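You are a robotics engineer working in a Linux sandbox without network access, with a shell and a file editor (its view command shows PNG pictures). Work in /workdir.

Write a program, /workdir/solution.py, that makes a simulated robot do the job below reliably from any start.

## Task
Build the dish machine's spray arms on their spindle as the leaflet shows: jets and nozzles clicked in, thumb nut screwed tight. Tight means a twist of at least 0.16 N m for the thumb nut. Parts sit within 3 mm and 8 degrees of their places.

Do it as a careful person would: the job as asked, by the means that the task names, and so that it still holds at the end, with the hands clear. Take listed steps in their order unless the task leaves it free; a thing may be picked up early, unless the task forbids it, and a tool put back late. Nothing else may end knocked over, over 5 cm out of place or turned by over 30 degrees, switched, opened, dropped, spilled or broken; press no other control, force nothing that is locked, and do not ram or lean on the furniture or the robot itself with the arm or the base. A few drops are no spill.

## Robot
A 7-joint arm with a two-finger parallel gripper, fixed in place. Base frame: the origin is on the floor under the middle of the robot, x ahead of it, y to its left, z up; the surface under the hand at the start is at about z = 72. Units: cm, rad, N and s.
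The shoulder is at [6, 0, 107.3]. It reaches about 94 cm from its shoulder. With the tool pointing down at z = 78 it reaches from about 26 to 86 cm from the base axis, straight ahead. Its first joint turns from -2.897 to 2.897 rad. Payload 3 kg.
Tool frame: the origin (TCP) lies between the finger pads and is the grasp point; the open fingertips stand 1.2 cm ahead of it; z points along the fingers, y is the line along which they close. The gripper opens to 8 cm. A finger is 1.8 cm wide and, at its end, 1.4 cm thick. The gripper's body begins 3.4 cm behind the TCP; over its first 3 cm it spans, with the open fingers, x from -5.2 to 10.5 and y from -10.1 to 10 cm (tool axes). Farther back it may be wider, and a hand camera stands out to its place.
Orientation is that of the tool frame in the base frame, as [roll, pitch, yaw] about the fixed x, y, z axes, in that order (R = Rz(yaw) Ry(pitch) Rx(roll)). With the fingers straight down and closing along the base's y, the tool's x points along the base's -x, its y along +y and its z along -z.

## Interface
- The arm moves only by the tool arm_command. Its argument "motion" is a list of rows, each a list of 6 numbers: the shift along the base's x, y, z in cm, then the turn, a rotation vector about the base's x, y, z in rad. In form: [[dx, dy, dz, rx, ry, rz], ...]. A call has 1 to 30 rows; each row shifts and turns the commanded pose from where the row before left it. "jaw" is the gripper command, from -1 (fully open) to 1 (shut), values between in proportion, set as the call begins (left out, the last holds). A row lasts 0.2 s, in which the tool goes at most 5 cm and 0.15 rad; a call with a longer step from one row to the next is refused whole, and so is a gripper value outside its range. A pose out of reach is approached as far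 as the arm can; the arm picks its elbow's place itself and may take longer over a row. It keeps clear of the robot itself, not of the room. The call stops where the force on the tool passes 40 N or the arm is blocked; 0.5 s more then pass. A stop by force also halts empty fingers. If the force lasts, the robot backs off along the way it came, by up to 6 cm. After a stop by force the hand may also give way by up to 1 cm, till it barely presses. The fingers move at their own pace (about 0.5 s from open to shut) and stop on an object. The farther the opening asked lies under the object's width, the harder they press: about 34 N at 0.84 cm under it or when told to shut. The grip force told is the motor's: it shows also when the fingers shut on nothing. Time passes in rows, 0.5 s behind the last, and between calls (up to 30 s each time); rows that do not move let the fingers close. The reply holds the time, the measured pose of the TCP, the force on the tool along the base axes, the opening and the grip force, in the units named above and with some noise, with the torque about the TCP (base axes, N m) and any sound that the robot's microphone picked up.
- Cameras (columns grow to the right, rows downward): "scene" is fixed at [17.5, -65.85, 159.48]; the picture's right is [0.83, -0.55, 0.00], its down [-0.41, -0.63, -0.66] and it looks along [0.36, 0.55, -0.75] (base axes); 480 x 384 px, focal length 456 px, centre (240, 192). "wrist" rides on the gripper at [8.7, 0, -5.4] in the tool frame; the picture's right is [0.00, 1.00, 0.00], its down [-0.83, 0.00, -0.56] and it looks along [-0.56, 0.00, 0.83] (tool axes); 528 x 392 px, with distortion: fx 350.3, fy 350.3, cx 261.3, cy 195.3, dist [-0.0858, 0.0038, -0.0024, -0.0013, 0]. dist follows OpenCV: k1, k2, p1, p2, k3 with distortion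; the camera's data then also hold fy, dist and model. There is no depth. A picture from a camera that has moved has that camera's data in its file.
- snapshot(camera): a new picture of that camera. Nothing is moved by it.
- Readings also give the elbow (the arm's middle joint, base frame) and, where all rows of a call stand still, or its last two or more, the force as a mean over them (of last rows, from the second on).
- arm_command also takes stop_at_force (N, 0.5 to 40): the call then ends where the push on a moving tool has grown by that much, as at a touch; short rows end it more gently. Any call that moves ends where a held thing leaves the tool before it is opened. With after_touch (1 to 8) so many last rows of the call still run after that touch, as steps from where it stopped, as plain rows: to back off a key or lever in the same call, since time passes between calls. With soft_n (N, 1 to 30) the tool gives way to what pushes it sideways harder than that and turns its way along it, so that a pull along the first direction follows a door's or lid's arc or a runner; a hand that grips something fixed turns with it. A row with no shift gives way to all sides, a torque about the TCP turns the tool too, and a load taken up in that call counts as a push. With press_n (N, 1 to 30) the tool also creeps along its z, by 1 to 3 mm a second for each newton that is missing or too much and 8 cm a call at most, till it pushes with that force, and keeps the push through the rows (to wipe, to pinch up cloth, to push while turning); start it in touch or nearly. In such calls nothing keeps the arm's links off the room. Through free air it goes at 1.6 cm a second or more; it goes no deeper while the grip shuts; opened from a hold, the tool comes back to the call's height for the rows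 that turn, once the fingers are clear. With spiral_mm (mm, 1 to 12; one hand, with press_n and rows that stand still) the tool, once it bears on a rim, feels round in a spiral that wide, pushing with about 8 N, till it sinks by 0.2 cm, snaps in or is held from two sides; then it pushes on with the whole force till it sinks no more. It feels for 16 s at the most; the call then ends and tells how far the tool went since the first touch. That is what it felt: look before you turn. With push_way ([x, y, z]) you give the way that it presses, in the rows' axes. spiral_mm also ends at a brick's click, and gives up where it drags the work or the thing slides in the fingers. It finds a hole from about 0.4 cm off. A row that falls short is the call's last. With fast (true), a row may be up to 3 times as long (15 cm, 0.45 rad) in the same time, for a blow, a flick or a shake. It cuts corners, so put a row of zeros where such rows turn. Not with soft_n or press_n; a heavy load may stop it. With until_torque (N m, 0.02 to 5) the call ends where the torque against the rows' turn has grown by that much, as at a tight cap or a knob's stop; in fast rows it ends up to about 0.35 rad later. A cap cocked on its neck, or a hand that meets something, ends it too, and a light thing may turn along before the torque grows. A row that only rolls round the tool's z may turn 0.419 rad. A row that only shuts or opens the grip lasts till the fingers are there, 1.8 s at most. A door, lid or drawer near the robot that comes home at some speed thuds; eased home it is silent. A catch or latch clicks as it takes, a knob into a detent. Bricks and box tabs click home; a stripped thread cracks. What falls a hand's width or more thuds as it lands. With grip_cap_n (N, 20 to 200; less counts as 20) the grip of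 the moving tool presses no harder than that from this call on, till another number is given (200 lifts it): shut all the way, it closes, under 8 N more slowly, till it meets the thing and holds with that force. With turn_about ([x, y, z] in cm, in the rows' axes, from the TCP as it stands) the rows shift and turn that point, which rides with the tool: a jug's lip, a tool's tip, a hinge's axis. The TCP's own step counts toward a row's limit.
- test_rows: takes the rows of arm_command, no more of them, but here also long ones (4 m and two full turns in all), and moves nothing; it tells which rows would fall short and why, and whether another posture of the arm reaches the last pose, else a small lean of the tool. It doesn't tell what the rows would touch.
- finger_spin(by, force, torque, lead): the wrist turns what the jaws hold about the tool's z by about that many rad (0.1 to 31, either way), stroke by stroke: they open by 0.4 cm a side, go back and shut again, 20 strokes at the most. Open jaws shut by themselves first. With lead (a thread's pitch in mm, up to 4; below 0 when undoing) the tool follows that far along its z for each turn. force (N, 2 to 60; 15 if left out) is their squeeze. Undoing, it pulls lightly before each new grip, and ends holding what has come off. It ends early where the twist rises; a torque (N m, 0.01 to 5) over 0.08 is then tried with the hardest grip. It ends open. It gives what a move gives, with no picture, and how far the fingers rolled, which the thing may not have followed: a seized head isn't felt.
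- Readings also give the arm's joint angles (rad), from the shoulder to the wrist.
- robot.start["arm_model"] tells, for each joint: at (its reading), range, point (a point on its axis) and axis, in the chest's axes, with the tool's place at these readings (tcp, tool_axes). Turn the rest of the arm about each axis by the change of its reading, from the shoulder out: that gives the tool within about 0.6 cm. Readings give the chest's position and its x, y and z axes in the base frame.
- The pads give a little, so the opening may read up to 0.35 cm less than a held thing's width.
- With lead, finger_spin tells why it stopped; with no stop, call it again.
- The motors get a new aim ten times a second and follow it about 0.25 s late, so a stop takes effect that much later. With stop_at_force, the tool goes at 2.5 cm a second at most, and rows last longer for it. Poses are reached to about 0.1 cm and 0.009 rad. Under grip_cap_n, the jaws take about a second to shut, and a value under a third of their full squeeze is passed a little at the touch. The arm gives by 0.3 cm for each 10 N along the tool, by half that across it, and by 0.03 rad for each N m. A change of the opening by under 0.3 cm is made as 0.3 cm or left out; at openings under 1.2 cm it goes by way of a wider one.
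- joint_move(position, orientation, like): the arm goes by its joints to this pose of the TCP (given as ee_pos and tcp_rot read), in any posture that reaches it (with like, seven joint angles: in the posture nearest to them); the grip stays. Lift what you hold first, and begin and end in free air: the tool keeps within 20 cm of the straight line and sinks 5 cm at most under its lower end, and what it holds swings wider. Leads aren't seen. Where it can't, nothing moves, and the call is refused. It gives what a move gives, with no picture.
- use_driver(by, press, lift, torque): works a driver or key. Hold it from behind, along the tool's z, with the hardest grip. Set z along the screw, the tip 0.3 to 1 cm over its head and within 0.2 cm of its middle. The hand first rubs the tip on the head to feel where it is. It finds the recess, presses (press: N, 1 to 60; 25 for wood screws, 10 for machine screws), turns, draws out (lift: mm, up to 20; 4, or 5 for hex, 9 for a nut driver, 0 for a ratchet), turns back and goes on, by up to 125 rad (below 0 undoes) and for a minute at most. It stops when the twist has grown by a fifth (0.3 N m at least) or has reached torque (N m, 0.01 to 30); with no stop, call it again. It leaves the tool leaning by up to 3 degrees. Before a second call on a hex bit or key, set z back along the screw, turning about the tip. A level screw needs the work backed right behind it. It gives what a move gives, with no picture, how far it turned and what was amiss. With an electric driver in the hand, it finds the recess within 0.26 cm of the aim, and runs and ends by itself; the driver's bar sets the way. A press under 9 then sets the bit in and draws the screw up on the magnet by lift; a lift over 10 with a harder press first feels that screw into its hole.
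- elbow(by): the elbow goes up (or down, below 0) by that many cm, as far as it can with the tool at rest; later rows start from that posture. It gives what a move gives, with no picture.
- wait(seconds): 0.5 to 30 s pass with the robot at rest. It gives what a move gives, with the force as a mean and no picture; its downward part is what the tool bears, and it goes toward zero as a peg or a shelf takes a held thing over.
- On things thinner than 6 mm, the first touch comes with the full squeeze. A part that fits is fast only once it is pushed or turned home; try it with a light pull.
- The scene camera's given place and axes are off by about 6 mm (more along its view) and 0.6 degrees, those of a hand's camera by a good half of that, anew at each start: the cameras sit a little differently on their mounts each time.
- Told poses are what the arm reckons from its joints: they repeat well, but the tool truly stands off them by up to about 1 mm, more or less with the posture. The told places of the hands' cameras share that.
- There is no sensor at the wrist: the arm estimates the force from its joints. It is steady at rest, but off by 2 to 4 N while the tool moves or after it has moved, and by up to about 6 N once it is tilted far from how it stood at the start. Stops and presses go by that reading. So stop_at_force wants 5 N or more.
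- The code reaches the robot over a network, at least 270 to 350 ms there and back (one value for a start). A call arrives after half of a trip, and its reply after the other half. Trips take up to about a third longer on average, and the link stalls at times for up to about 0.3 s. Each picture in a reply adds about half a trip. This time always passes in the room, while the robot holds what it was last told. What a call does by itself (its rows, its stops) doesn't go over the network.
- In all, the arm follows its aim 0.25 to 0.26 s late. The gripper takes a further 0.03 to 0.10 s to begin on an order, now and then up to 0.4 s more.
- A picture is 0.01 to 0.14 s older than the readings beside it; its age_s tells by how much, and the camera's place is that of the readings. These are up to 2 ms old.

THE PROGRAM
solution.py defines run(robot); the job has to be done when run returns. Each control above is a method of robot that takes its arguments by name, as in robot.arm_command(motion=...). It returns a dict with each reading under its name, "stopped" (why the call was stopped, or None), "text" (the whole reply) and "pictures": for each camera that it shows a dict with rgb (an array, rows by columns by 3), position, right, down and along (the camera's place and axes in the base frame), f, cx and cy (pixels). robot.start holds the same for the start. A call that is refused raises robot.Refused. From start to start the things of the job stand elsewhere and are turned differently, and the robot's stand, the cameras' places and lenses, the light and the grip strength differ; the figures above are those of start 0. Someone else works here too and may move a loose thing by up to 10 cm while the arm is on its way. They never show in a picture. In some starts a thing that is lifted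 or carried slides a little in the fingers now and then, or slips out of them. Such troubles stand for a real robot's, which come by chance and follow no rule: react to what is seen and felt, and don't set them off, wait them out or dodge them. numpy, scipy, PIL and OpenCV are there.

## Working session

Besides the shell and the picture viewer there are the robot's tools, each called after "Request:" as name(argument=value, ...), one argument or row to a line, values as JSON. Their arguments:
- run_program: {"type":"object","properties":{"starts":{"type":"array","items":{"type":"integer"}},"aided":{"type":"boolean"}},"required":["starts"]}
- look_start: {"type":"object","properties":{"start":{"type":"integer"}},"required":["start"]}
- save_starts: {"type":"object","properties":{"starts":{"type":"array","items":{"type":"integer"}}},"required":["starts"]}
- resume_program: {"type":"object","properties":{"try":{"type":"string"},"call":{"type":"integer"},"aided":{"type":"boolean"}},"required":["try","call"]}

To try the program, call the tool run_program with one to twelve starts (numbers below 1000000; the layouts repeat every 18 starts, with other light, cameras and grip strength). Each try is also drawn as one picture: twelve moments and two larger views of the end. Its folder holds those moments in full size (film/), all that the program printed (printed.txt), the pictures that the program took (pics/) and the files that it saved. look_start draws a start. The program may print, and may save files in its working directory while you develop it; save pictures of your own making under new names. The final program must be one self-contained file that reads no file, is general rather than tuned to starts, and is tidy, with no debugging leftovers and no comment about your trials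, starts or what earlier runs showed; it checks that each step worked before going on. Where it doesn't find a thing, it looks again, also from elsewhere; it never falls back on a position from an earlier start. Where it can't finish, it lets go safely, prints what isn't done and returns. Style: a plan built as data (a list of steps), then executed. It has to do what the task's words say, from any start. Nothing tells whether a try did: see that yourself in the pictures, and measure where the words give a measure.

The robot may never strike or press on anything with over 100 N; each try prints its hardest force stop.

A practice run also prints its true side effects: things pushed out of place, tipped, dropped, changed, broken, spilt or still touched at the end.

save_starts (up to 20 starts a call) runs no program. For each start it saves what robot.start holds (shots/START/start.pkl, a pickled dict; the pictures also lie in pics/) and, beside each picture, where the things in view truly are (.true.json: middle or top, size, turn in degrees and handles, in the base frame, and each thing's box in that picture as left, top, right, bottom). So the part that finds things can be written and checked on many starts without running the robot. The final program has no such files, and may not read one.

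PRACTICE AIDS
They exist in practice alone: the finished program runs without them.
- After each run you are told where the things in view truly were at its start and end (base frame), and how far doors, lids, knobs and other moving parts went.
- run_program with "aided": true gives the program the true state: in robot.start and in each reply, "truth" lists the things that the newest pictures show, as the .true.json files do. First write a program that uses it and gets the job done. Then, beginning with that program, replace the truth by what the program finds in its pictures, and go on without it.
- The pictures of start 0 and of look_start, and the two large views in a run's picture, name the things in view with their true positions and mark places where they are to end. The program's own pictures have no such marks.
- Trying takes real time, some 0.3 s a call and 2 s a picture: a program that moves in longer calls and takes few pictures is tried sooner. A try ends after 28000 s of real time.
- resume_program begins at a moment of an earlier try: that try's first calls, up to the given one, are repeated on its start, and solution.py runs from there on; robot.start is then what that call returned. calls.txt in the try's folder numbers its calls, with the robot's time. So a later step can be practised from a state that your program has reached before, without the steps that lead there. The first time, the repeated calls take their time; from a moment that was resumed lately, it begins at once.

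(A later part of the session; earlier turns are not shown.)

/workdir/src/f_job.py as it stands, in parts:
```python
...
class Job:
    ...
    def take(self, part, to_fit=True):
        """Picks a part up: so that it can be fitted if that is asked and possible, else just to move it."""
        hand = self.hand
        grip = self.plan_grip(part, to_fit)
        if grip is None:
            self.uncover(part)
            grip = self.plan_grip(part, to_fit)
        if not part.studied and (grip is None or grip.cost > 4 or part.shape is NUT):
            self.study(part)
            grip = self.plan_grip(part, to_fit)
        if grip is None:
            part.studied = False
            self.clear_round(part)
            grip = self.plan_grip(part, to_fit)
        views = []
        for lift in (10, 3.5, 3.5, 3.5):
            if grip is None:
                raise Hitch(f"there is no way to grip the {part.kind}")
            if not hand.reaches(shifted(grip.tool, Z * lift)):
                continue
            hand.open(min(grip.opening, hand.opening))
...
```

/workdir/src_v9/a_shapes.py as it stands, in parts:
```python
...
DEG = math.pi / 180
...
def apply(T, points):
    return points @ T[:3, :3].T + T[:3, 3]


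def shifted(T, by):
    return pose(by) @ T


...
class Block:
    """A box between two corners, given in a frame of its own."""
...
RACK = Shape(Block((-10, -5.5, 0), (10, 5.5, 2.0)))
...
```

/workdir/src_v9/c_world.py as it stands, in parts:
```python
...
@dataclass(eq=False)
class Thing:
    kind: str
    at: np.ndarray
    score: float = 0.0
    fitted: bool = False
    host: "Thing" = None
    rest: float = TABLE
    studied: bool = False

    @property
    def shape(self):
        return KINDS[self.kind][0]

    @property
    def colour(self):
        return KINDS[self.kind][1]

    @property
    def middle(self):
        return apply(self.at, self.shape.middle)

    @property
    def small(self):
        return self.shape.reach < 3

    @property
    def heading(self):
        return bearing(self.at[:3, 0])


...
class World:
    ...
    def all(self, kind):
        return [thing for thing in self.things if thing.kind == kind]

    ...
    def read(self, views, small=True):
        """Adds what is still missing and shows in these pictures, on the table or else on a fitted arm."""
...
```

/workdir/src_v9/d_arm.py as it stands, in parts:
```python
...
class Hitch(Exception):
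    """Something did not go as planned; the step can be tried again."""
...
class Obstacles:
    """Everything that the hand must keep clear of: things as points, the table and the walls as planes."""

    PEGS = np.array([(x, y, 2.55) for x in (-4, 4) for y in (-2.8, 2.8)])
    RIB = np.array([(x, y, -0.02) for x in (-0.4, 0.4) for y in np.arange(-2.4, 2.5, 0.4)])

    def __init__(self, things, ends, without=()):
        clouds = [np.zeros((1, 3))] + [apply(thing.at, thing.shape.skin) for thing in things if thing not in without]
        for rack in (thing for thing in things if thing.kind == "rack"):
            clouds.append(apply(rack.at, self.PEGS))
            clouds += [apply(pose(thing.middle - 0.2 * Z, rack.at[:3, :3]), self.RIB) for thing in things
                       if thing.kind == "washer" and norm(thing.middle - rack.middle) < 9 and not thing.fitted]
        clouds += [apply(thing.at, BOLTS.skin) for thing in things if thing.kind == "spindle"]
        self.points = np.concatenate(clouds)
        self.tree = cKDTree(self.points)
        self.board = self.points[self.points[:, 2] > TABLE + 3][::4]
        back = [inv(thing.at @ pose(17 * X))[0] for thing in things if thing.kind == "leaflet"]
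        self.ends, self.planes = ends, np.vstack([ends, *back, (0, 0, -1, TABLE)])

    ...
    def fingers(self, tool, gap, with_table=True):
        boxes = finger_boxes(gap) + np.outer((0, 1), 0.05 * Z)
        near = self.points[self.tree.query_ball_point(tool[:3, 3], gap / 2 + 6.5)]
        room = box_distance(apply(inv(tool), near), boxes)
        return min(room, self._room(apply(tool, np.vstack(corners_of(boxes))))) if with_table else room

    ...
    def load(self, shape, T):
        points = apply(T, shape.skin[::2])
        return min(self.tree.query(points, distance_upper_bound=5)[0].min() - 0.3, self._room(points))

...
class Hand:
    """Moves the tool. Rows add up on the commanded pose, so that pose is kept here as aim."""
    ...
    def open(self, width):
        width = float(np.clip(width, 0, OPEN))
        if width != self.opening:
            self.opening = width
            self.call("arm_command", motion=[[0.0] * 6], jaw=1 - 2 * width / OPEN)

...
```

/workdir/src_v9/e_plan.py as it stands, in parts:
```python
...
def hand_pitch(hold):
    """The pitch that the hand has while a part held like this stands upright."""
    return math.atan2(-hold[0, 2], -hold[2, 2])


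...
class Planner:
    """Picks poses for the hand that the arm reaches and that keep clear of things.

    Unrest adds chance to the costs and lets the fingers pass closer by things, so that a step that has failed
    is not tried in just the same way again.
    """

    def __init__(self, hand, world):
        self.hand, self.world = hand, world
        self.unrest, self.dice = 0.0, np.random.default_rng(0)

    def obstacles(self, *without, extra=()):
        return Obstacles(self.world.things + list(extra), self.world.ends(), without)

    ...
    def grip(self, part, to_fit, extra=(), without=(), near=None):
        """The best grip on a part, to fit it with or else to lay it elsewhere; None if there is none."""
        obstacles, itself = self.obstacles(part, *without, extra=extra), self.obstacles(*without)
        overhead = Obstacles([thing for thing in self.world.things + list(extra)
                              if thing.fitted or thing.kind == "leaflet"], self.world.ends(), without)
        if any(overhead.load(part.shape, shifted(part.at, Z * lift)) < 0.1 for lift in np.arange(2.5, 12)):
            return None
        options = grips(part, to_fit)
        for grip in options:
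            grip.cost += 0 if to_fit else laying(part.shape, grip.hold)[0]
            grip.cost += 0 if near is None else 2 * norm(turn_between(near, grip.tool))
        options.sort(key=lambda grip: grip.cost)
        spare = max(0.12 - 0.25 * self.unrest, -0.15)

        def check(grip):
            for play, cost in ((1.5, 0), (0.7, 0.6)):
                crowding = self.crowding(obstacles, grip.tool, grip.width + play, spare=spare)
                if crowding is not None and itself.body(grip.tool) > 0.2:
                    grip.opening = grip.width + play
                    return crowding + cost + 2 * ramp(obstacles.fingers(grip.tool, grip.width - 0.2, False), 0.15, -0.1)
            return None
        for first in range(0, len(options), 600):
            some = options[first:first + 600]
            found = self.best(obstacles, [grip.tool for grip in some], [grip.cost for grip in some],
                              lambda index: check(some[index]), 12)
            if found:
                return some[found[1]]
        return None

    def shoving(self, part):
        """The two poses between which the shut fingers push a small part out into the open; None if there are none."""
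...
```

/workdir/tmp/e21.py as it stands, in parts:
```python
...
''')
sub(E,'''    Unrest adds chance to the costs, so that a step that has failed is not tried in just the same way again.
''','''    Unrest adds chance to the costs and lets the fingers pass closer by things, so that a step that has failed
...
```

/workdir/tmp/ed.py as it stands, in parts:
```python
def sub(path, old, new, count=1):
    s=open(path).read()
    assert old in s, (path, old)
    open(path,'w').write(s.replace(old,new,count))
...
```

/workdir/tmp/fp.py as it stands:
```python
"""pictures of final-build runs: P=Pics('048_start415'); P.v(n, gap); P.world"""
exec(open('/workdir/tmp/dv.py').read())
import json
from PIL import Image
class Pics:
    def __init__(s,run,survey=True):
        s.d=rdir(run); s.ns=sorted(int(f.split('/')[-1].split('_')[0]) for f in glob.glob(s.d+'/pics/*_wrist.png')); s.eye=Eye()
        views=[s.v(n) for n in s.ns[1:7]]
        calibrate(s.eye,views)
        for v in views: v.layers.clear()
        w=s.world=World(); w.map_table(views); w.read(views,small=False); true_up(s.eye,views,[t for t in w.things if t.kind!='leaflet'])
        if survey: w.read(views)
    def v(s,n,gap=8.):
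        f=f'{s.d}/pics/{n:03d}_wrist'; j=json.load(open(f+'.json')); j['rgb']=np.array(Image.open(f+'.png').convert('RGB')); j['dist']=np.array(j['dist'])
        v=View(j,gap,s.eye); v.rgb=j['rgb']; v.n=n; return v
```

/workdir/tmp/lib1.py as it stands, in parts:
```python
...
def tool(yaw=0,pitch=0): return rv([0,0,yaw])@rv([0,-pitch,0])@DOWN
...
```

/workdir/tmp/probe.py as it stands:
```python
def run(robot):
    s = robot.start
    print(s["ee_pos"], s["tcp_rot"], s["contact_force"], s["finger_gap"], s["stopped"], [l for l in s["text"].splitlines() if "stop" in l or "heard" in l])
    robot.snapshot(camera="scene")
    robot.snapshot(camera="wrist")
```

View /workdir/tmp/o.png

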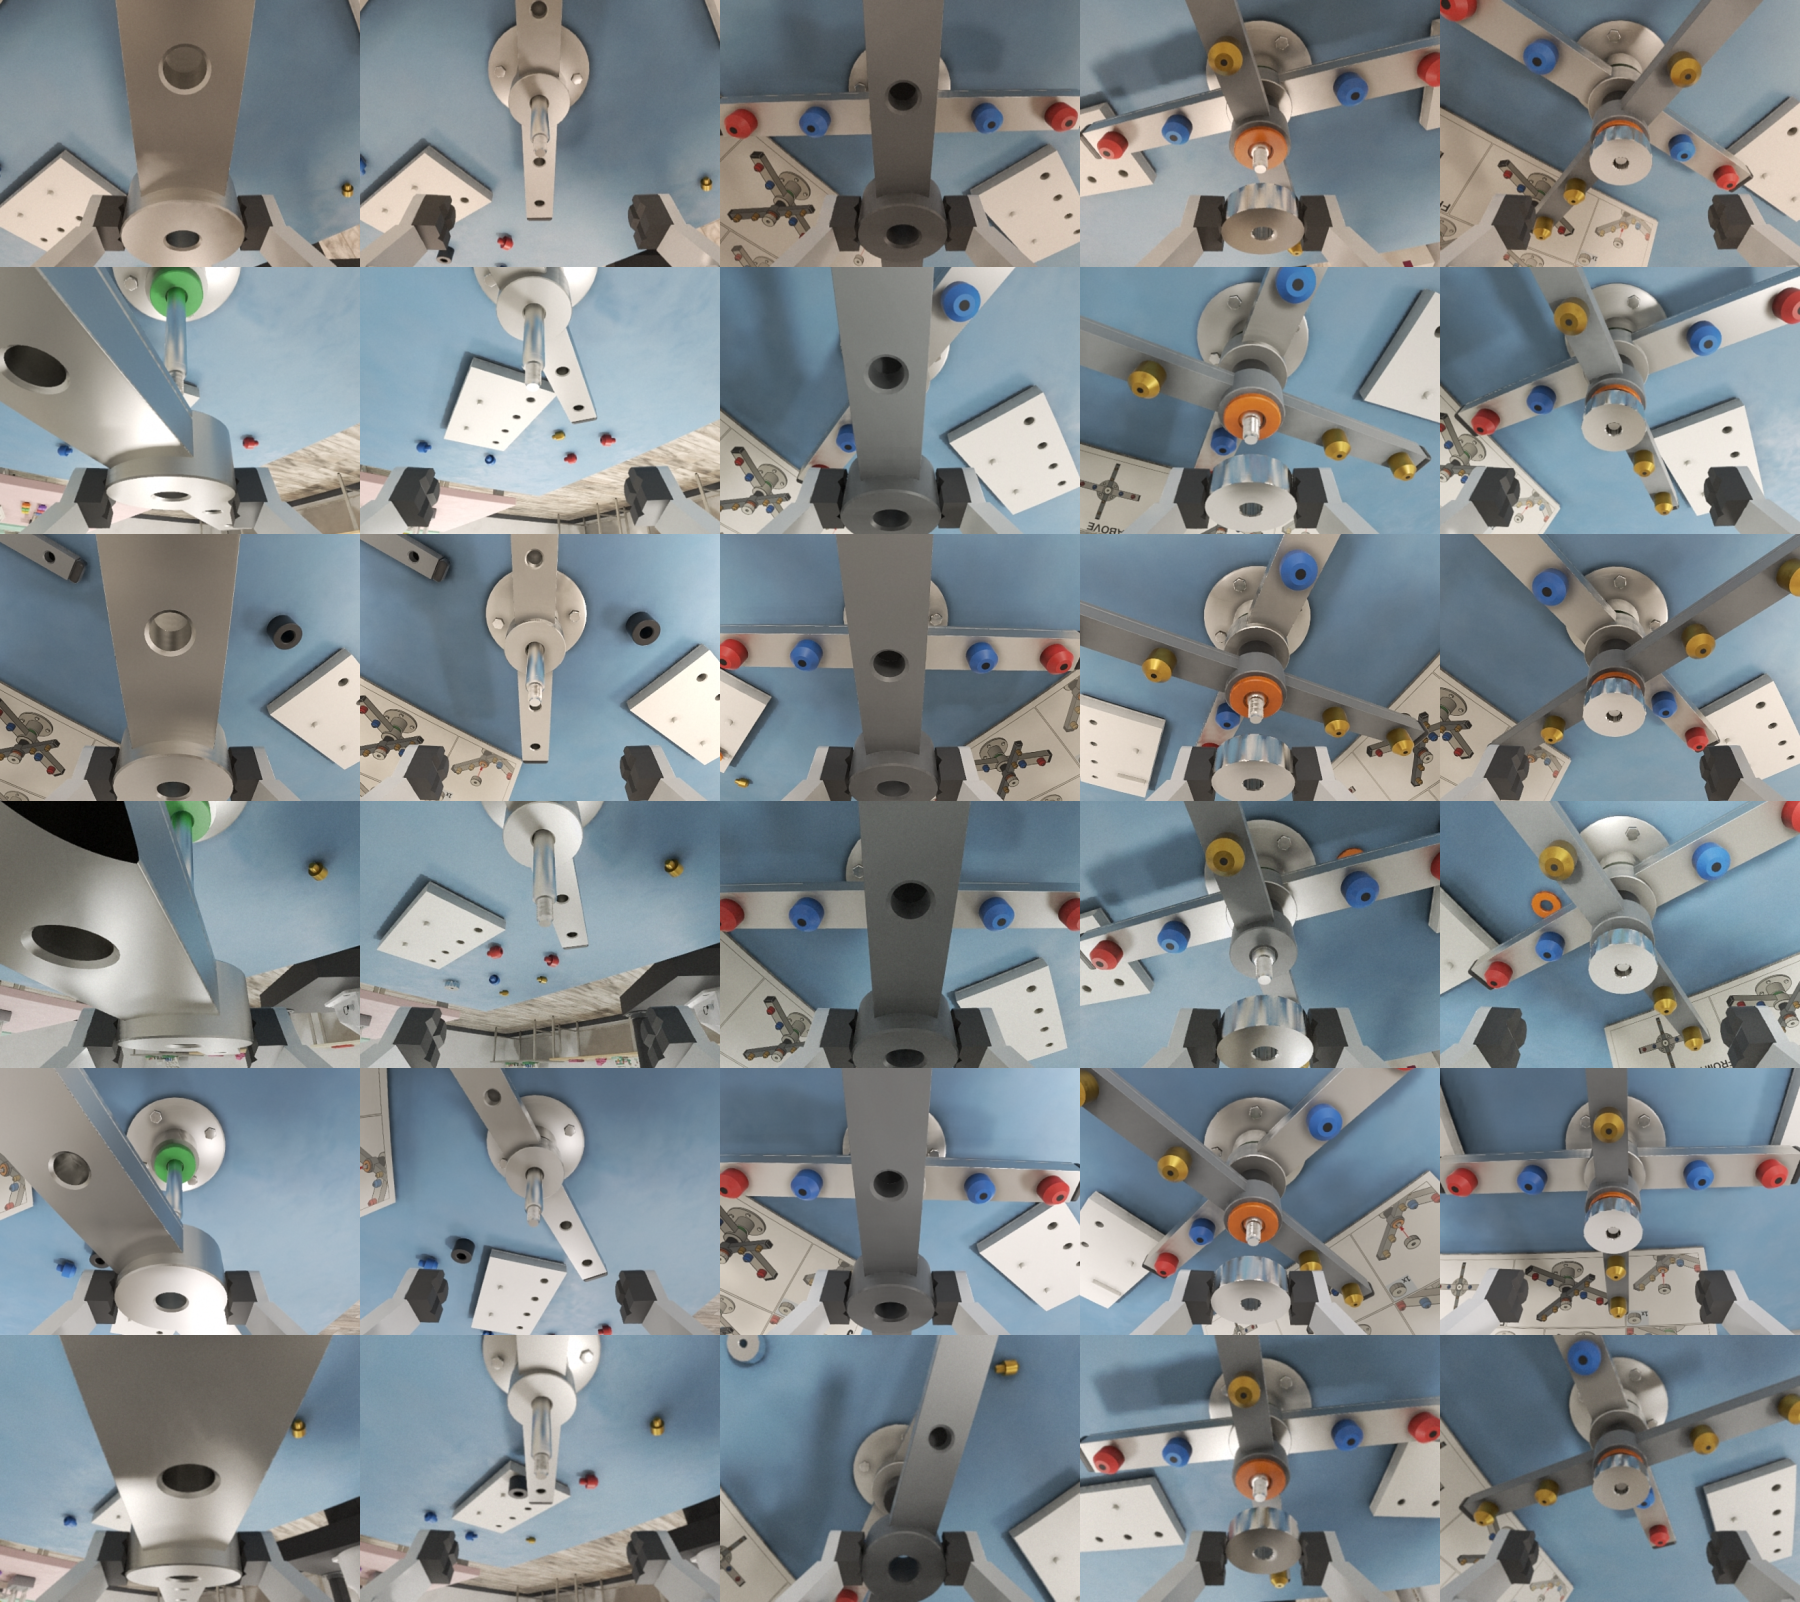

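```bash
cd /workdir && cat tmp/t7.py; cat tmp/build.py; cat tmp/ed.py; ls tmp/*.py | tr '\n' ' '
```

```text
exec(open('/workdir/tmp/dv.py').read())
class R: pass
def setup(lay):
    w,V,T=world(lay); r=R(); r.start=pickle.load(open(f'/workdir/shots/{lay}/start.pkl','rb')); h=Hand(r); pl=Planner(h,w)
    w.things=[t for t in w.things if t.kind in('spindle','rack','leaflet')]; pl.unrest=float(os.environ.get("UN",0))
    return w,pl
def lying(kind,xy,head):
    sh=KINDS[kind][0]; ax=tipped(head,90*DEG if sh in(JET,NOZZLE) else 0)
    return Thing(kind,at_rest(sh,pose(np.r_[xy[:2],73]-ax@sh.middle,ax)))
def foot(lay):
    w,pl=setup(lay); L=w.one('leaflet'); out=f'lay {lay} foot at {L.at[:2,3]} '
    for kind in ('nozzle','red jet','washer','nut'):
        out+='\n  '+kind.ljust(8)
        for y in (-16,0,16):
            for hd in (range(0,360,45) if KINDS[kind][0] in (JET,NOZZLE) else (0,)):
                p=lying(kind,apply(L.at,np.array([-3,y,0])),L.heading+hd*DEG)
                p.at=shifted(p.at,-L.at[:3,0]*apply(inv(L.at)@p.at,p.shape.skin)[:,0].max())
                w.things.append(p); g=pl.grip(p,False); s='G' if g else 's' if pl.shoving(p) else '.'; w.things.pop(); out+=s
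            out+=' '
    return out
if __name__=='__main__':
    import multiprocessing as mp
    cv2.setNumThreads(1)
    with mp.Pool(2) as p:
        for s in p.imap(foot,[int(a) for a in sys.argv[1:]]): print(s,flush=True)
"""usage: build.py [final] | [dev] [save] [resume RUN NNN] [call N] [hook file]"""
import sys,glob,base64,re
a=sys.argv[1:]
s=''.join(open(f).read() for f in sorted(glob.glob('/workdir/src/[a-z]_*.py')))
if 'final' not in a:
    r=None;n=0
    if 'resume' in a:
        d=glob.glob('/workdir/runs/'+a[a.index('resume')+1]+'*')[0]; n=int(a[a.index('resume')+2]); r=f'{d}/ck{n:03d}.pkl'
        if 'call' in a: n=int(a[a.index('call')+1])
        else: n=max(int(l.split()[0]) for l in open(d+'/calls.txt') if l.split()[0].isdigit() and int(l.split()[0])<=n and 'snapshot' not in l)
        print('try',d.split('/')[-1],'call',n)
    s+=f"\nSAVE={'save' in a}\nRESUME={base64.b64encode(open(r,'rb').read()) if r else None!r}\nRESUME_N={n}\n"
    s+=open('/workdir/tmp/dev_tail.py').read().replace('DEV_HOOK',open(a[a.index('hook')+1]).read() if 'hook' in a else '')
compile(s,'solution.py','exec')
open('/workdir/solution.py','w').write(s); print(len(s.split('\n')),'lines')
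def sub(path, old, new, count=1):
    s=open(path).read()
    assert old in s, (path, old)
    open(path,'w').write(s.replace(old,new,count))
def cut(path, start, end, new):
    s=open(path).read(); i=s.index(start); j=s.index(end,i) if end else len(s)
    open(path,'w').write(s[:i]+new+s[j:])
A,B,C,D,E,F=['/workdir/src/'+n for n in ('a_shapes.py','b_vision.py','c_world.py','d_arm.py','e_plan.py','f_job.py')]
tmp/a1.py tmp/a441.py tmp/a441b.py tmp/build.py tmp/c1.py tmp/c2.py tmp/c3.py tmp/c4.py tmp/c5.py tmp/cl.py tmp/crop.py tmp/cs.py tmp/cs2.py tmp/d1.py tmp/d2.py tmp/d3.py tmp/d4.py tmp/dev_tail.py tmp/dg.py tmp/dv.py tmp/e1.py tmp/e10.py tmp/e11.py tmp/e2.py tmp/e20.py tmp/e21.py tmp/e22.py tmp/e3.py tmp/e4.py tmp/e5.py tmp/e6.py tmp/e7.py tmp/e8.py tmp/ed.py tmp/fa.py tmp/fa2.py tmp/fp.py tmp/h1.py tmp/hg.py tmp/hk1.py tmp/hk10.py tmp/hk2.py tmp/hk20.py tmp/hk3.py tmp/hk4.py tmp/hk5.py tmp/hk6.py tmp/hk7.py tmp/hk8.py tmp/hk9.py tmp/k1.py tmp/k2.py tmp/k3.py tmp/kin.py tmp/lf.py tmp/lib0.py tmp/lib1.py tmp/m1.py tmp/m2.py tmp/m3.py tmp/mc.py tmp/oc.py tmp/ot.py tmp/ot2.py tmp/p1.py tmp/p2.py tmp/p3.py tmp/pics.py tmp/probe.py tmp/ps.py tmp/px.py tmp/q.py tmp/q1.py tmp/q2.py tmp/q3.py tmp/q4.py tmp/q5.py tmp/raw.py tmp/sheet.py tmp/show.py tmp/st1.py tmp/st2.py tmp/t1.py tmp/t10.py tmp/t11.py tmp/t2.py tmp/t3.py tmp/t4.py tmp/t5.py tmp/t6.py tmp/t7.py tmp/t8.py tmp/t9.py tmp/tab.py tmp/tl.py tmp/tr.py tmp/trace.py tmp/undef.py tmp/v0.py 
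```

```bash
cd /workdir && cat tmp/dev_tail.py; python - <<'E'
exec(open('tmp/ed.py').read())
# rack brim
sub(D,'''    RIB = np''','''    BRIM = Block(RACK.high * (-1, -1, 1), RACK.high, 0.15).rims[::2, 0]
    RIB = np''')
E
git diff --no-index src_v9/d_arm.py src/d_arm.py | head -30; python - <<'E'
exec(open('/workdir/tmp/dv.py').read())
b=Obstacles.BRIM; print(len(b), len(np.unique(b.round(3),axis=0))); print(np.sort(b[(b[:,1]>5.4)][:,0])[:20])
E
```

```text
# ===== dev tail =====
import re, sys as _sys, pickle as _pk, time as _time, traceback as _tb
np.set_printoptions(suppress=True, linewidth=220, precision=2)
_NAME={'arm bearing':'bearing','arm spacer':'spacer','thrust washer':'washer','rinse nozzle':'nozzle','thumb nut':'nut','nozzle rack':'rack','jet rack':'rack','spray arm leaflet':'leaflet'}
class _S: gap=8; depth=0; n=0; truth=None; job=None; out=None
def _log(*a): print('  '*_S.depth+' '.join(str(x) for x in a))
def _tr(thing,at=None):
    c=[t for t in (_S.truth or []) if _NAME.get(t['name'],t['name'])==thing.kind]
    m=thing.middle if at is None else apply(at,thing.shape.middle)
    s=f'{thing.kind}@{m} tilt={tilt_of(thing.at if at is None else at)/DEG:.0f} s={thing.score:.2f}'
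    if thing.shape.sockets: s+=f' yaw={bearing((thing.at if at is None else at)[:3,0])/DEG:.1f}'
    if not c: return s
    t=min(c,key=lambda t:norm(m-t['centre']))
    return s+f" | err={m-t['centre']} ttilt={t['tilt']} tyaw={t['yaw']}"
class _Proxy:
    def __init__(s,r): s._r=r; s.start=r.start; s.Refused=r.Refused
    def __getattr__(s,name):
        def f(**k):
            _S.n+=1
            r=getattr(s._r,name)(**k)
            extra=[l[:230] for l in r['text'].split('\n') if not l.startswith(('time','ee_pos','tcp_rot','contact','moment','finger_gap','grasp_f','joint','elbow:','chest','mean force','truth'))]
            if name=='snapshot':
                _S.truth=r.get('truth')
                if SAVE: _pk.dump(dict(pic=r['pictures']['wrist'],gap=_S.gap,truth=_S.truth),open(f'v{_S.n:03d}.pkl','wb'))
                _log(f'#{_S.n} snapshot')
            else:
                _S.gap=r['finger_gap']
                kk={a:(len(b) if a=='motion' else np.round(b,2)) for a,b in k.items()}
                _log(f"#{_S.n} {name[:6]} {kk} t={r['time']} p={r['ee_pos']} F={r['contact_force']} gap={r['finger_gap']}",(f"M={r['moment']}" if name=='finger_spin' else ''),(r['stopped'] or '')[:200].split(': the force on the tool changed')[0],[e for e in extra if not e.startswith('stopped')] or '')
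            return r
        return f
def _wrap(cls,name,after=None):
    f=getattr(cls,name)
    def g(self,*a,**k):
        t=_time.process_time()
        if cls is Job and name not in ('slide_in','right_stem','plan_grip','look_at_hold','sits','clicked_in'): _log('>',name,*[_tr(x) if isinstance(x,Thing) else x for x in a if not isinstance(x,(np.ndarray,list))])
        if cls is Job: _S.depth+=1
        try:
            r=f(self,*a,**k)
            if after: _log('=',name,after(self,r,*a),f'({_time.process_time()-t:.1f}s)')
            return r
        except Hitch as h:
            if cls is Job: _log('!! HITCH',name,h)
            raise
        finally:
            if cls is Job: _S.depth-=1
    setattr(cls,name,g); g.__name__=name
def _hold(h): return f'o={h[:3,3]} pitch={hand_pitch(h)/DEG:.1f} y={h[1,2]:.2f}'
def _tool(T): return 'None' if T is None else f'{T[:3,3]} head={bearing(np.cross(T[:3,1],Z))/DEG:.0f} pitch={math.atan2(-T[2,0],-T[2,2])/DEG:.0f}'
def _last(s,r,*a): return '; '.join(_tr(t) for t in s.world.fitted() if t.kind==(a[0] if a else 'nut'))
_wrap(Job,'survey',lambda s,r:'\n'.join(_tr(t) for t in s.world.things))
_wrap(Job,'measure_spindle',lambda s,r:f'{s.axis} heading {s.heading/DEG:.1f} leaflet {bearing(s.world.one("leaflet").at[:3,1])/DEG:.1f}')
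for _n in ('shove','make_room','take','lay','study','turn','cross_arms','recover','uncover','clear_round','set_arms','unscrew'): _wrap(Job,_n)
_wrap(Job,'sits',lambda s,r,p,v:f'{r} '+_tr(p))
_wrap(Job,'set_in'); _wrap(Job,'slide_in',lambda s,r,*a:f'depth={r:.2f} z'+_zs()); _wrap(Job,'press_home'); _wrap(Job,'straighten'); _wrap(Job,'clicked_in',lambda s,r,p,reach,*a:f'{r} '+_lean(p,reach)+' TRUTH '+_state(s.hand))
def _lean(p,reach):
    l=inv(p.host.at)@p.at; return f"in={p.host.shape.seat-apply(l,p.shape.low*Z)[2]:.2f} lean r{l[0,2]*np.sign(reach)/DEG:.0f} t{l[1,2]*np.sign(reach)/DEG:.0f} s={p.score:.2f}"
_wrap(World,'follow_stem',lambda s,r,p,reach,v,c:f'{r} '+_lean(p,reach))
def _state(hand):
    if not _S.truth: return ''
    p=hand.measured[:3,3]
    c=[x for x in _S.truth if x['name'] in('rinse nozzle','red jet','blue jet')]
    if not c: return ''
    n=min(c,key=lambda x:norm(p-x['centre'])); noz=n['name']=='rinse nozzle'
    a=[x for x in _S.truth if x['name']==('rinse arm' if noz else 'wash arm')]
    if not a: return ''
    a=a[0]; y=a['yaw']*DEG; v=np.array(n['centre'])-a['centre']; r=v@level(y)
    deep=(83.67 if noz else 79.6)-n['centre'][2]-a['tilt']*DEG*(abs(r)-1.4)
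    return f"t{n['tilt']} a{a['tilt']} y{a['yaw']:.0f} r{abs(r):.2f} tan{np.sign(r)*v@level(y+math.pi/2):.2f} in{deep:.2f}"
def _spy(name):
    f=getattr(Hand,name)
    def g(self,*a,**k):
        r=f(self,*a,**k); who=_sys._getframe(1).f_code.co_name
        if who in('set_in','push_in','press_home','slide_in','straighten') and _S.truth:
            self.look(); _log('TRUTH',who,name,a[-1] if name=='bear_down' else a[1],_state(self),'SNAP' if self.snapped else '',f"F{self.push:.0f}",_zs() if name=='bear_down' else '')
        return r
    setattr(Hand,name,g)
_spy('feel'); _spy('bear_down')
_fo=Hand.follow
def _follow(self,*a,**k):
    r=_fo(self,*a,**k)
    if _sys._getframe(1).f_code.co_name=='slide_in': _S.zs=_S.__dict__.get('zs','')+f' {100*(self.measured-self.aim)[2,3]:.0f}'
    if _sys._getframe(1).f_code.co_name=='bear_down': _S.zs=_S.__dict__.get('zs','')+f' {self.push:.0f}'
    return r
Hand.follow=_follow
def _zs():
    z=_S.__dict__.get('zs',''); _S.zs=''; return z
_wrap(Job,'right_stem',lambda s,r,*a:(s.hand.look(),_log('TRUTH righted',r,_state(s.hand)))[1] if _S.truth else r)
_wrap(Job,'over_socket',lambda s,r,*a:_tool(r)+f' ERR rel={wrap(bearing(r[:3,2])-bearing(s.axis-r[:3,3]))/DEG:.0f}')
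_wrap(Job,'over_tip',lambda s,r,*a:_tool(r)+f' ERR {(s.hand.measured-r)[:3,3]}')
for _n in ('thread','slip_on','plug','screw'): _wrap(Job,_n)
_wrap(Job,'_read',lambda s,r,*a:s.world.missing())
_wrap(Job,'look_at_hold',lambda s,r:_hold(s.held.hold)+' '+_tr(s.held.part,r[1].at))
_wrap(World,'recognise',lambda s,r,t,v:f'{r} '+_tr(t))
_wrap(World,'follow_arms',lambda s,r,*a:'; '.join(re.sub(r'@.*?tilt=\d+','',_tr(t),1) for t in s.arms()))
_wrap(Job,'plan_grip',lambda s,r,*a:r and f'{_tool(r.tool)} {_hold(r.hold)} c={r.cost:.1f} w={r.width} op={r.opening:.1f}')
_wrap(Planner,'spot',lambda s,r,*a:_tool(r))
_wrap(Planner,'working_arms',lambda s,r:[round(bearing(t.at[:3,0])/DEG) for t in r])
DEV_HOOK
PLAN=[(n,getattr(Job,f.__name__),*a) for n,f,*a in PLAN]
def _checkpoint(i,f):
    def g(job,*a):
        _S.job=job
        st={k:v for k,v in job.__dict__.items() if k not in('hand','planner')}
        class P(_pk.Pickler):
            def reducer_override(s,o):
                if type(o).__name__ in('Thing','World','Grip','Eye'): return (dict,(),None,None,iter([('__cls',type(o).__name__)]+list(o.__dict__.items())))
                return NotImplemented
        P(open(f'ck{_S.n:03d}.pkl','wb')).dump((i,st,job.hand.eye,job.hand.aim,job.hand.opening))
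        _log(f'===== step {i} {PLAN[i][0]} after call {_S.n} cpu={_time.process_time():.0f}')
        return f(job,*a)
    return g
PLAN=[(n,_checkpoint(i,f),*a) for i,(n,f,*a) in enumerate(PLAN)]
def _revive(o,memo):
    if id(o) in memo: return memo[id(o)]
    if isinstance(o,dict) and '__cls' in o:
        x=memo[id(o)]=object.__new__(globals()[o['__cls']]); x.__dict__.update({k:_revive(v,memo) for k,v in o.items() if k!='__cls'}); return x
    if isinstance(o,dict): return {k:_revive(v,memo) for k,v in o.items()}
    if isinstance(o,list): return [_revive(v,memo) for v in o]
    if isinstance(o,tuple): return tuple(_revive(v,memo) for v in o)
    return o
_run=run
def run(robot):
    global PLAN
    out=_sys.stdout; _sys.stdout=open('log.txt','w',buffering=1); _S.depth=0; _S.n=0
    try:
        if RESUME:
            import base64
            i,st,eye,aim,op=_revive(_pk.loads(base64.b64decode(RESUME)),{})
            def init(self,robot):
                self.standing=None; self.__dict__.update(st); self.hand=Hand(robot); self.hand.eye=eye; self.hand.aim=aim; self.hand.opening=op; self.planner=Planner(self.hand,self.world)
            Job.__init__=init; _S.n=RESUME_N
            full=PLAN; PLAN=[(n,(lambda *a:None) if k<i else f,*a) for k,(n,f,*a) in enumerate(full)]
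        _run(_Proxy(robot))
    except Exception:
        print('CRASH',_tb.format_exc())
    _sys.stdout.close(); _sys.stdout=out
    L=open('log.txt').read().split('\n')
    print('\n'.join([l[:110] for l in L if l.startswith('Hitch:')][:8]+[l[:200] for l in L[-(8 if any(l.startswith('CRASH') for l in L) else 2):]]))
414 414
[-10.     -9.925  -9.774  -9.624  -9.474  -9.323  -9.173  -9.023  -8.872  -8.722  -8.571  -8.421  -8.271  -8.12   -7.97   -7.82   -7.669  -7.519  -7.368  -7.218]bash: git: command not found
```

```bash
cd /workdir && export OMP_NUM_THREADS=1 OPENBLAS_NUM_THREADS=1; python - <<'E'
exec(open('tmp/ed.py').read())
sub(D,'''    BRIM = Block(RACK.high * (-1, -1, 1), RACK.high, 0.15).rims[::2, 0]
''','''    BRIM = RACK.high * [(x, y, 1) for s in np.linspace(-1, 1, 100) for x, y in ((s, 1), (s, -1), (1, s), (-1, s))]
''')
sub(D,'''            clouds.append(apply(rack.at, self.PEGS))
''','''            clouds += [apply(rack.at, self.PEGS), apply(rack.at, self.BRIM)]
''')
# room wanted round a part
sub(C,'''    studied: bool = False
''','''    studied: bool = False
    spare: float = 0.12
''')
sub(C,'''class Thing:
    kind''','''class Thing:
    """A thing that has been found. Spare is the room that the fingers are to keep from others when they take it."""
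    kind''')
sub(E,'''        spare = max(0.12 - 0.25 * self.unrest, -0.15)

''','''
''')
sub(E,'''grip.width + play, spare=spare)''','''grip.width + play, spare=part.spare)''')
sub(E,'''    Unrest adds chance to the costs and lets the fingers pass closer by things, so that a step that has failed
    is not tried in just the same way again.''','''    Unrest adds chance to the costs, so that a step that has failed is not tried in just the same way again.''')
sub(F,'''            if grip is None:
                raise Hitch(f"there is no way to grip the {part.kind}")''','''            if grip is None:
                part.spare = max(part.spare - 0.14, -0.15)
                raise Hitch(f"there is no way to grip the {part.kind}")''')
sub(F,'''            part.studied = False
            raise Hitch(f"the fingers met something on their way to the {part.kind}")''','''            part.studied, part.spare = False, part.spare + 0.2
            raise Hitch(f"the fingers met something on their way to the {part.kind}")''')
E
cat > tmp/a441c.py <<'E'
exec(open('tmp/fp.py').read())
class R: pass
P=Pics('056_start441',False); w=P.world
th,bare=pickle.load(open('tmp/w441.pkl','rb'))
w.things=[Thing(*t) for t in th if t[0] not in('rinse arm','wash arm')]
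r=R(); r.start=pickle.load(open(f'/workdir/shots/9/start.pkl','rb')); h=Hand(r); pl=Planner(h,w)
noz=min(w.all('nozzle'),key=lambda t:norm(t.middle-(74.9,31.6,72.7)))
for n in (435,464,489):
    T=shifted(P.v(n,3.0).tool,-3.5*Z); print(n,[round(pl.obstacles(noz).fingers(T,g,False),2) for g in (2.2,3.0)])
for sp in (-0.02,0.12,0.32,0.52,0.72):
    noz.spare=sp
    for tf in (True,False):
        g=pl.grip(noz,tf)
        print(sp,tf,g and (g.tool[:3,3],g.tool[:3,2],g.tool[:3,1],round(g.cost,2),g.opening,round(hand_pitch(g.hold)/DEG),round(pl.obstacles(noz).fingers(g.tool,g.opening,False),2)))
print(pl.shoving(noz) is not None)
E
python tmp/a441c.py | sed 's/np.float64//g; s/array//g'
```

```text
435 [(0.22), (0.05)]
464 [(-0.04), (-0.06)]
489 [(-0.05), (-0.07)]
-0.02 True None
-0.02 False (([74.912, 31.576, 73.624]), ([-0.086, -0.012, -0.996]), ([-0.132,  0.991, -0.   ]), (1.36), 2.16, 89, (0.04))
0.12 True None
0.12 False (([75.111, 31.603, 73.783]), ([ 0., -0., -1.]), ([-0.132,  0.991, -0.   ]), (1.95), 2.16, 94, (0.16))
0.32 True None
0.32 False (([74.853, 31.413, 73.355]), ([ 0.,  0., -1.]), ([-0.61 ,  0.792,  0.   ]), (4.11), (3.321249298085398), 95, (0.64))
0.52 True None
0.52 False (([74.853, 31.413, 73.355]), ([ 0.,  0., -1.]), ([-0.61 ,  0.792,  0.   ]), (4.11), (3.321249298085398), 95, (0.64))
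0.72 True None
0.72 False (([75.028, 31.548, 73.376]), ([ 0.069,  0.053, -0.996]), ([-0.61 ,  0.792,  0.   ]), (4.21), (3.321249298085398), 100, (0.79))
True
```

```bash
cd /workdir && sed -n 598,616p runs/056_start445*/calls.txt; ls -d runs/05[6-9]* | tail -4; cp tmp/probe.py solution.py
```

```text
598 1249.8 s arm_command
599 1251.1 s arm_command
600 1251.4 s snapshot
601 1254.8 s arm_command
602 1255.2 s snapshot
603 1257.1 s arm_command
604 1262.3 s arm_command
605 1266.8 s arm_command
606 1268.0 s arm_command
607 1273.9 s arm_command
608 1275.2 s arm_command
609 1277.2 s arm_command
610 1281.3 s arm_command
611 1282.6 s arm_command
612 1283.0 s snapshot
613 1289.6 s arm_command
614 1290.0 s snapshot
615 1295.6 s arm_command
616 1295.9 s snapshot
runs/056_start445
runs/056_start446
runs/057_start445
runs/058_start445
```

Request:
resume_program(
  try="056_start445",
  call=610,
)

```text
start 445: the program ran to its end; ended at 1283 s after 2 calls; force stops 0; side effects: none; picture: runs/059_start445/film.png
truly, at the start (base frame, cm): arm bearing middle [40.3, 43.0, 72.5], turned 28.0 degrees; wash arm middle [36.8, 78.5, 73.2], turned 120.0 degrees; arm spacer middle [56.2, 43.8, 73.1], turned -166.0 degrees; rinse arm middle [72.2, 43.7, 73.0], turned 131.0 degrees; thrust washer middle [71.6, 27.8, 74.8], turned -45.0 degrees; red jet middle [24.8, 57.3, 73.0], turned -64.0 degrees; blue jet middle [11.7, 59.3, 73.0], turned -167.0 degrees; blue jet middle [50.6, 31.6, 73.0], turned 7.0 degrees; red jet middle [53.7, 60.2, 73.0], turned 15.0 degrees; rinse nozzle middle [57.2, 54.7, 72.7], turned -120.0 degrees; rinse nozzle middle [43.8, 36.2, 72.7], turned 54.0 degrees; rinse nozzle middle [50.6, 38.9, 72.7], turned -132.0 degrees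; rinse nozzle middle [60.5, 24.1, 72.7], turned 156.0 degrees; thumb nut middle [60.8, 58.0, 72.8], turned 17.0 degrees; nozzle rack middle [66.8, 28.6, 73.3], turned -45.0 degrees
truly, at the end (base frame, cm): wash arm middle [51.3, 49.9, 77.7], turned 136.0 degrees; arm spacer middle [51.3, 49.8, 80.0], turned 141.0 degrees; rinse arm middle [51.3, 49.9, 82.1], turned -134.0 degrees; thrust washer middle [56.4, 43.5, 72.2], turned -142.0 degrees; red jet middle [42.3, 58.6, 78.6], turned 77.0 degrees; blue jet middle [56.0, 45.4, 78.6], turned -126.0 degrees; blue jet middle [46.6, 54.4, 78.6], turned -134.0 degrees; red jet middle [60.3, 41.2, 78.6], turned -110.0 degrees; rinse nozzle middle [43.7, 41.9, 82.8], turned -159.0 degrees; rinse nozzle middle [47.5, 45.9, 82.9], turned 139.0 degrees; rinse nozzle middle [58.9, 57.8, 82.9], turned 100.0 degrees; rinse nozzle middle [55.1, 53.8, 82.8], turned -159.0 degrees; thumb nut middle [7.0, 70.0, 72.8], turned 47.0 degrees; nozzle rack middle [66.8, 28.6, 73.3], turned -45.0 degrees; spray arm leaflet middle [66.8, 75.3, 85.3], turned -45.0 degrees; jet rack middle [30.1, 65.4, 73.2], turned -45.0 degrees
[55.38, 45.57, 103.05] [-3.136, -0.005, -0.806] [-0.6, 1.8, 0.3] 4.59 None []
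```

Request:
resume_program(
  try="056_start445",
  call=609,
)

```text
start 445: the program ran to its end; ended at 1278 s after 2 calls; force stops 0; side effects: none; picture: runs/060_start445/film.png
truly, at the start (base frame, cm): arm bearing middle [40.3, 43.0, 72.5], turned 28.0 degrees; wash arm middle [36.8, 78.5, 73.2], turned 120.0 degrees; arm spacer middle [56.2, 43.8, 73.1], turned -166.0 degrees; rinse arm middle [72.2, 43.7, 73.0], turned 131.0 degrees; thrust washer middle [71.6, 27.8, 74.8], turned -45.0 degrees; red jet middle [24.8, 57.3, 73.0], turned -64.0 degrees; blue jet middle [11.7, 59.3, 73.0], turned -167.0 degrees; blue jet middle [50.6, 31.6, 73.0], turned 7.0 degrees; red jet middle [53.7, 60.2, 73.0], turned 15.0 degrees; rinse nozzle middle [57.2, 54.7, 72.7], turned -120.0 degrees; rinse nozzle middle [43.8, 36.2, 72.7], turned 54.0 degrees; rinse nozzle middle [50.6, 38.9, 72.7], turned -132.0 degrees; rinse nozzle middle [60.5, 24.1, 72.7], turned 156.0 degrees; thumb nut middle [60.8, 58.0, 72.8], turned 17.0 degrees; nozzle rack middle [66.8, 28.6, 73.3], turned -45.0 degrees
truly, at the end (base frame, cm): wash arm middle [51.3, 49.9, 77.7], turned 136.0 degrees; red jet middle [42.3, 58.6, 78.6], turned 77.0 degrees; blue jet middle [46.6, 54.4, 78.6], turned -134.0 degrees; thumb nut middle [7.0, 70.0, 72.8], turned 47.0 degrees; jet rack middle [30.1, 65.4, 73.2], turned -45.0 degrees; spray arm leaflet middle [66.8, 75.3, 85.3], turned -45.0 degrees; nozzle rack middle [66.8, 28.6, 73.3], turned -45.0 degrees
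[40.86, 60.1, 86.11] [-3.14, -0.349, -0.784] [2.0, -0.7, -0.3] 4.59 None []
```

```bash
cd /workdir && cat runs/057_start445/printed.txt runs/058_start445/printed.txt; ls runs/060_start445/pics | tail -4
```

```text
[37.21, 46.22, 78.1] [-3.134, -0.351, 0.257] [1.3, 1.6, 1.7] 4.59 None []
[40.83, 60.05, 78.08] [-3.14, -0.349, -0.784] [0.8, 0.5, 0.9] 3.29 None []
664_scene.json
664_scene.png
665_wrist.json
665_wrist.png
```

```bash
cd /workdir && python - <<'E'
import cv2,glob,numpy as np
rows=[]
for r in ('058','060','059'):
    s=sorted(glob.glob(f'runs/{r}_start445/pics/*_scene.png'))[-1]; w=sorted(glob.glob(f'runs/{r}_start445/pics/*_wrist.png'))[-1]
    a=cv2.resize(cv2.imread(s),(600,480)); b=cv2.resize(cv2.imread(w),(600,445))
    cv2.putText(a,{'058':'607','060':'609','059':'610'}[r],(5,25),0,.9,(0,0,255),2)
    rows.append(np.vstack([a,b]))
cv2.imwrite('tmp/o.png',np.hstack(rows))
E
```

```text
(no output)
```

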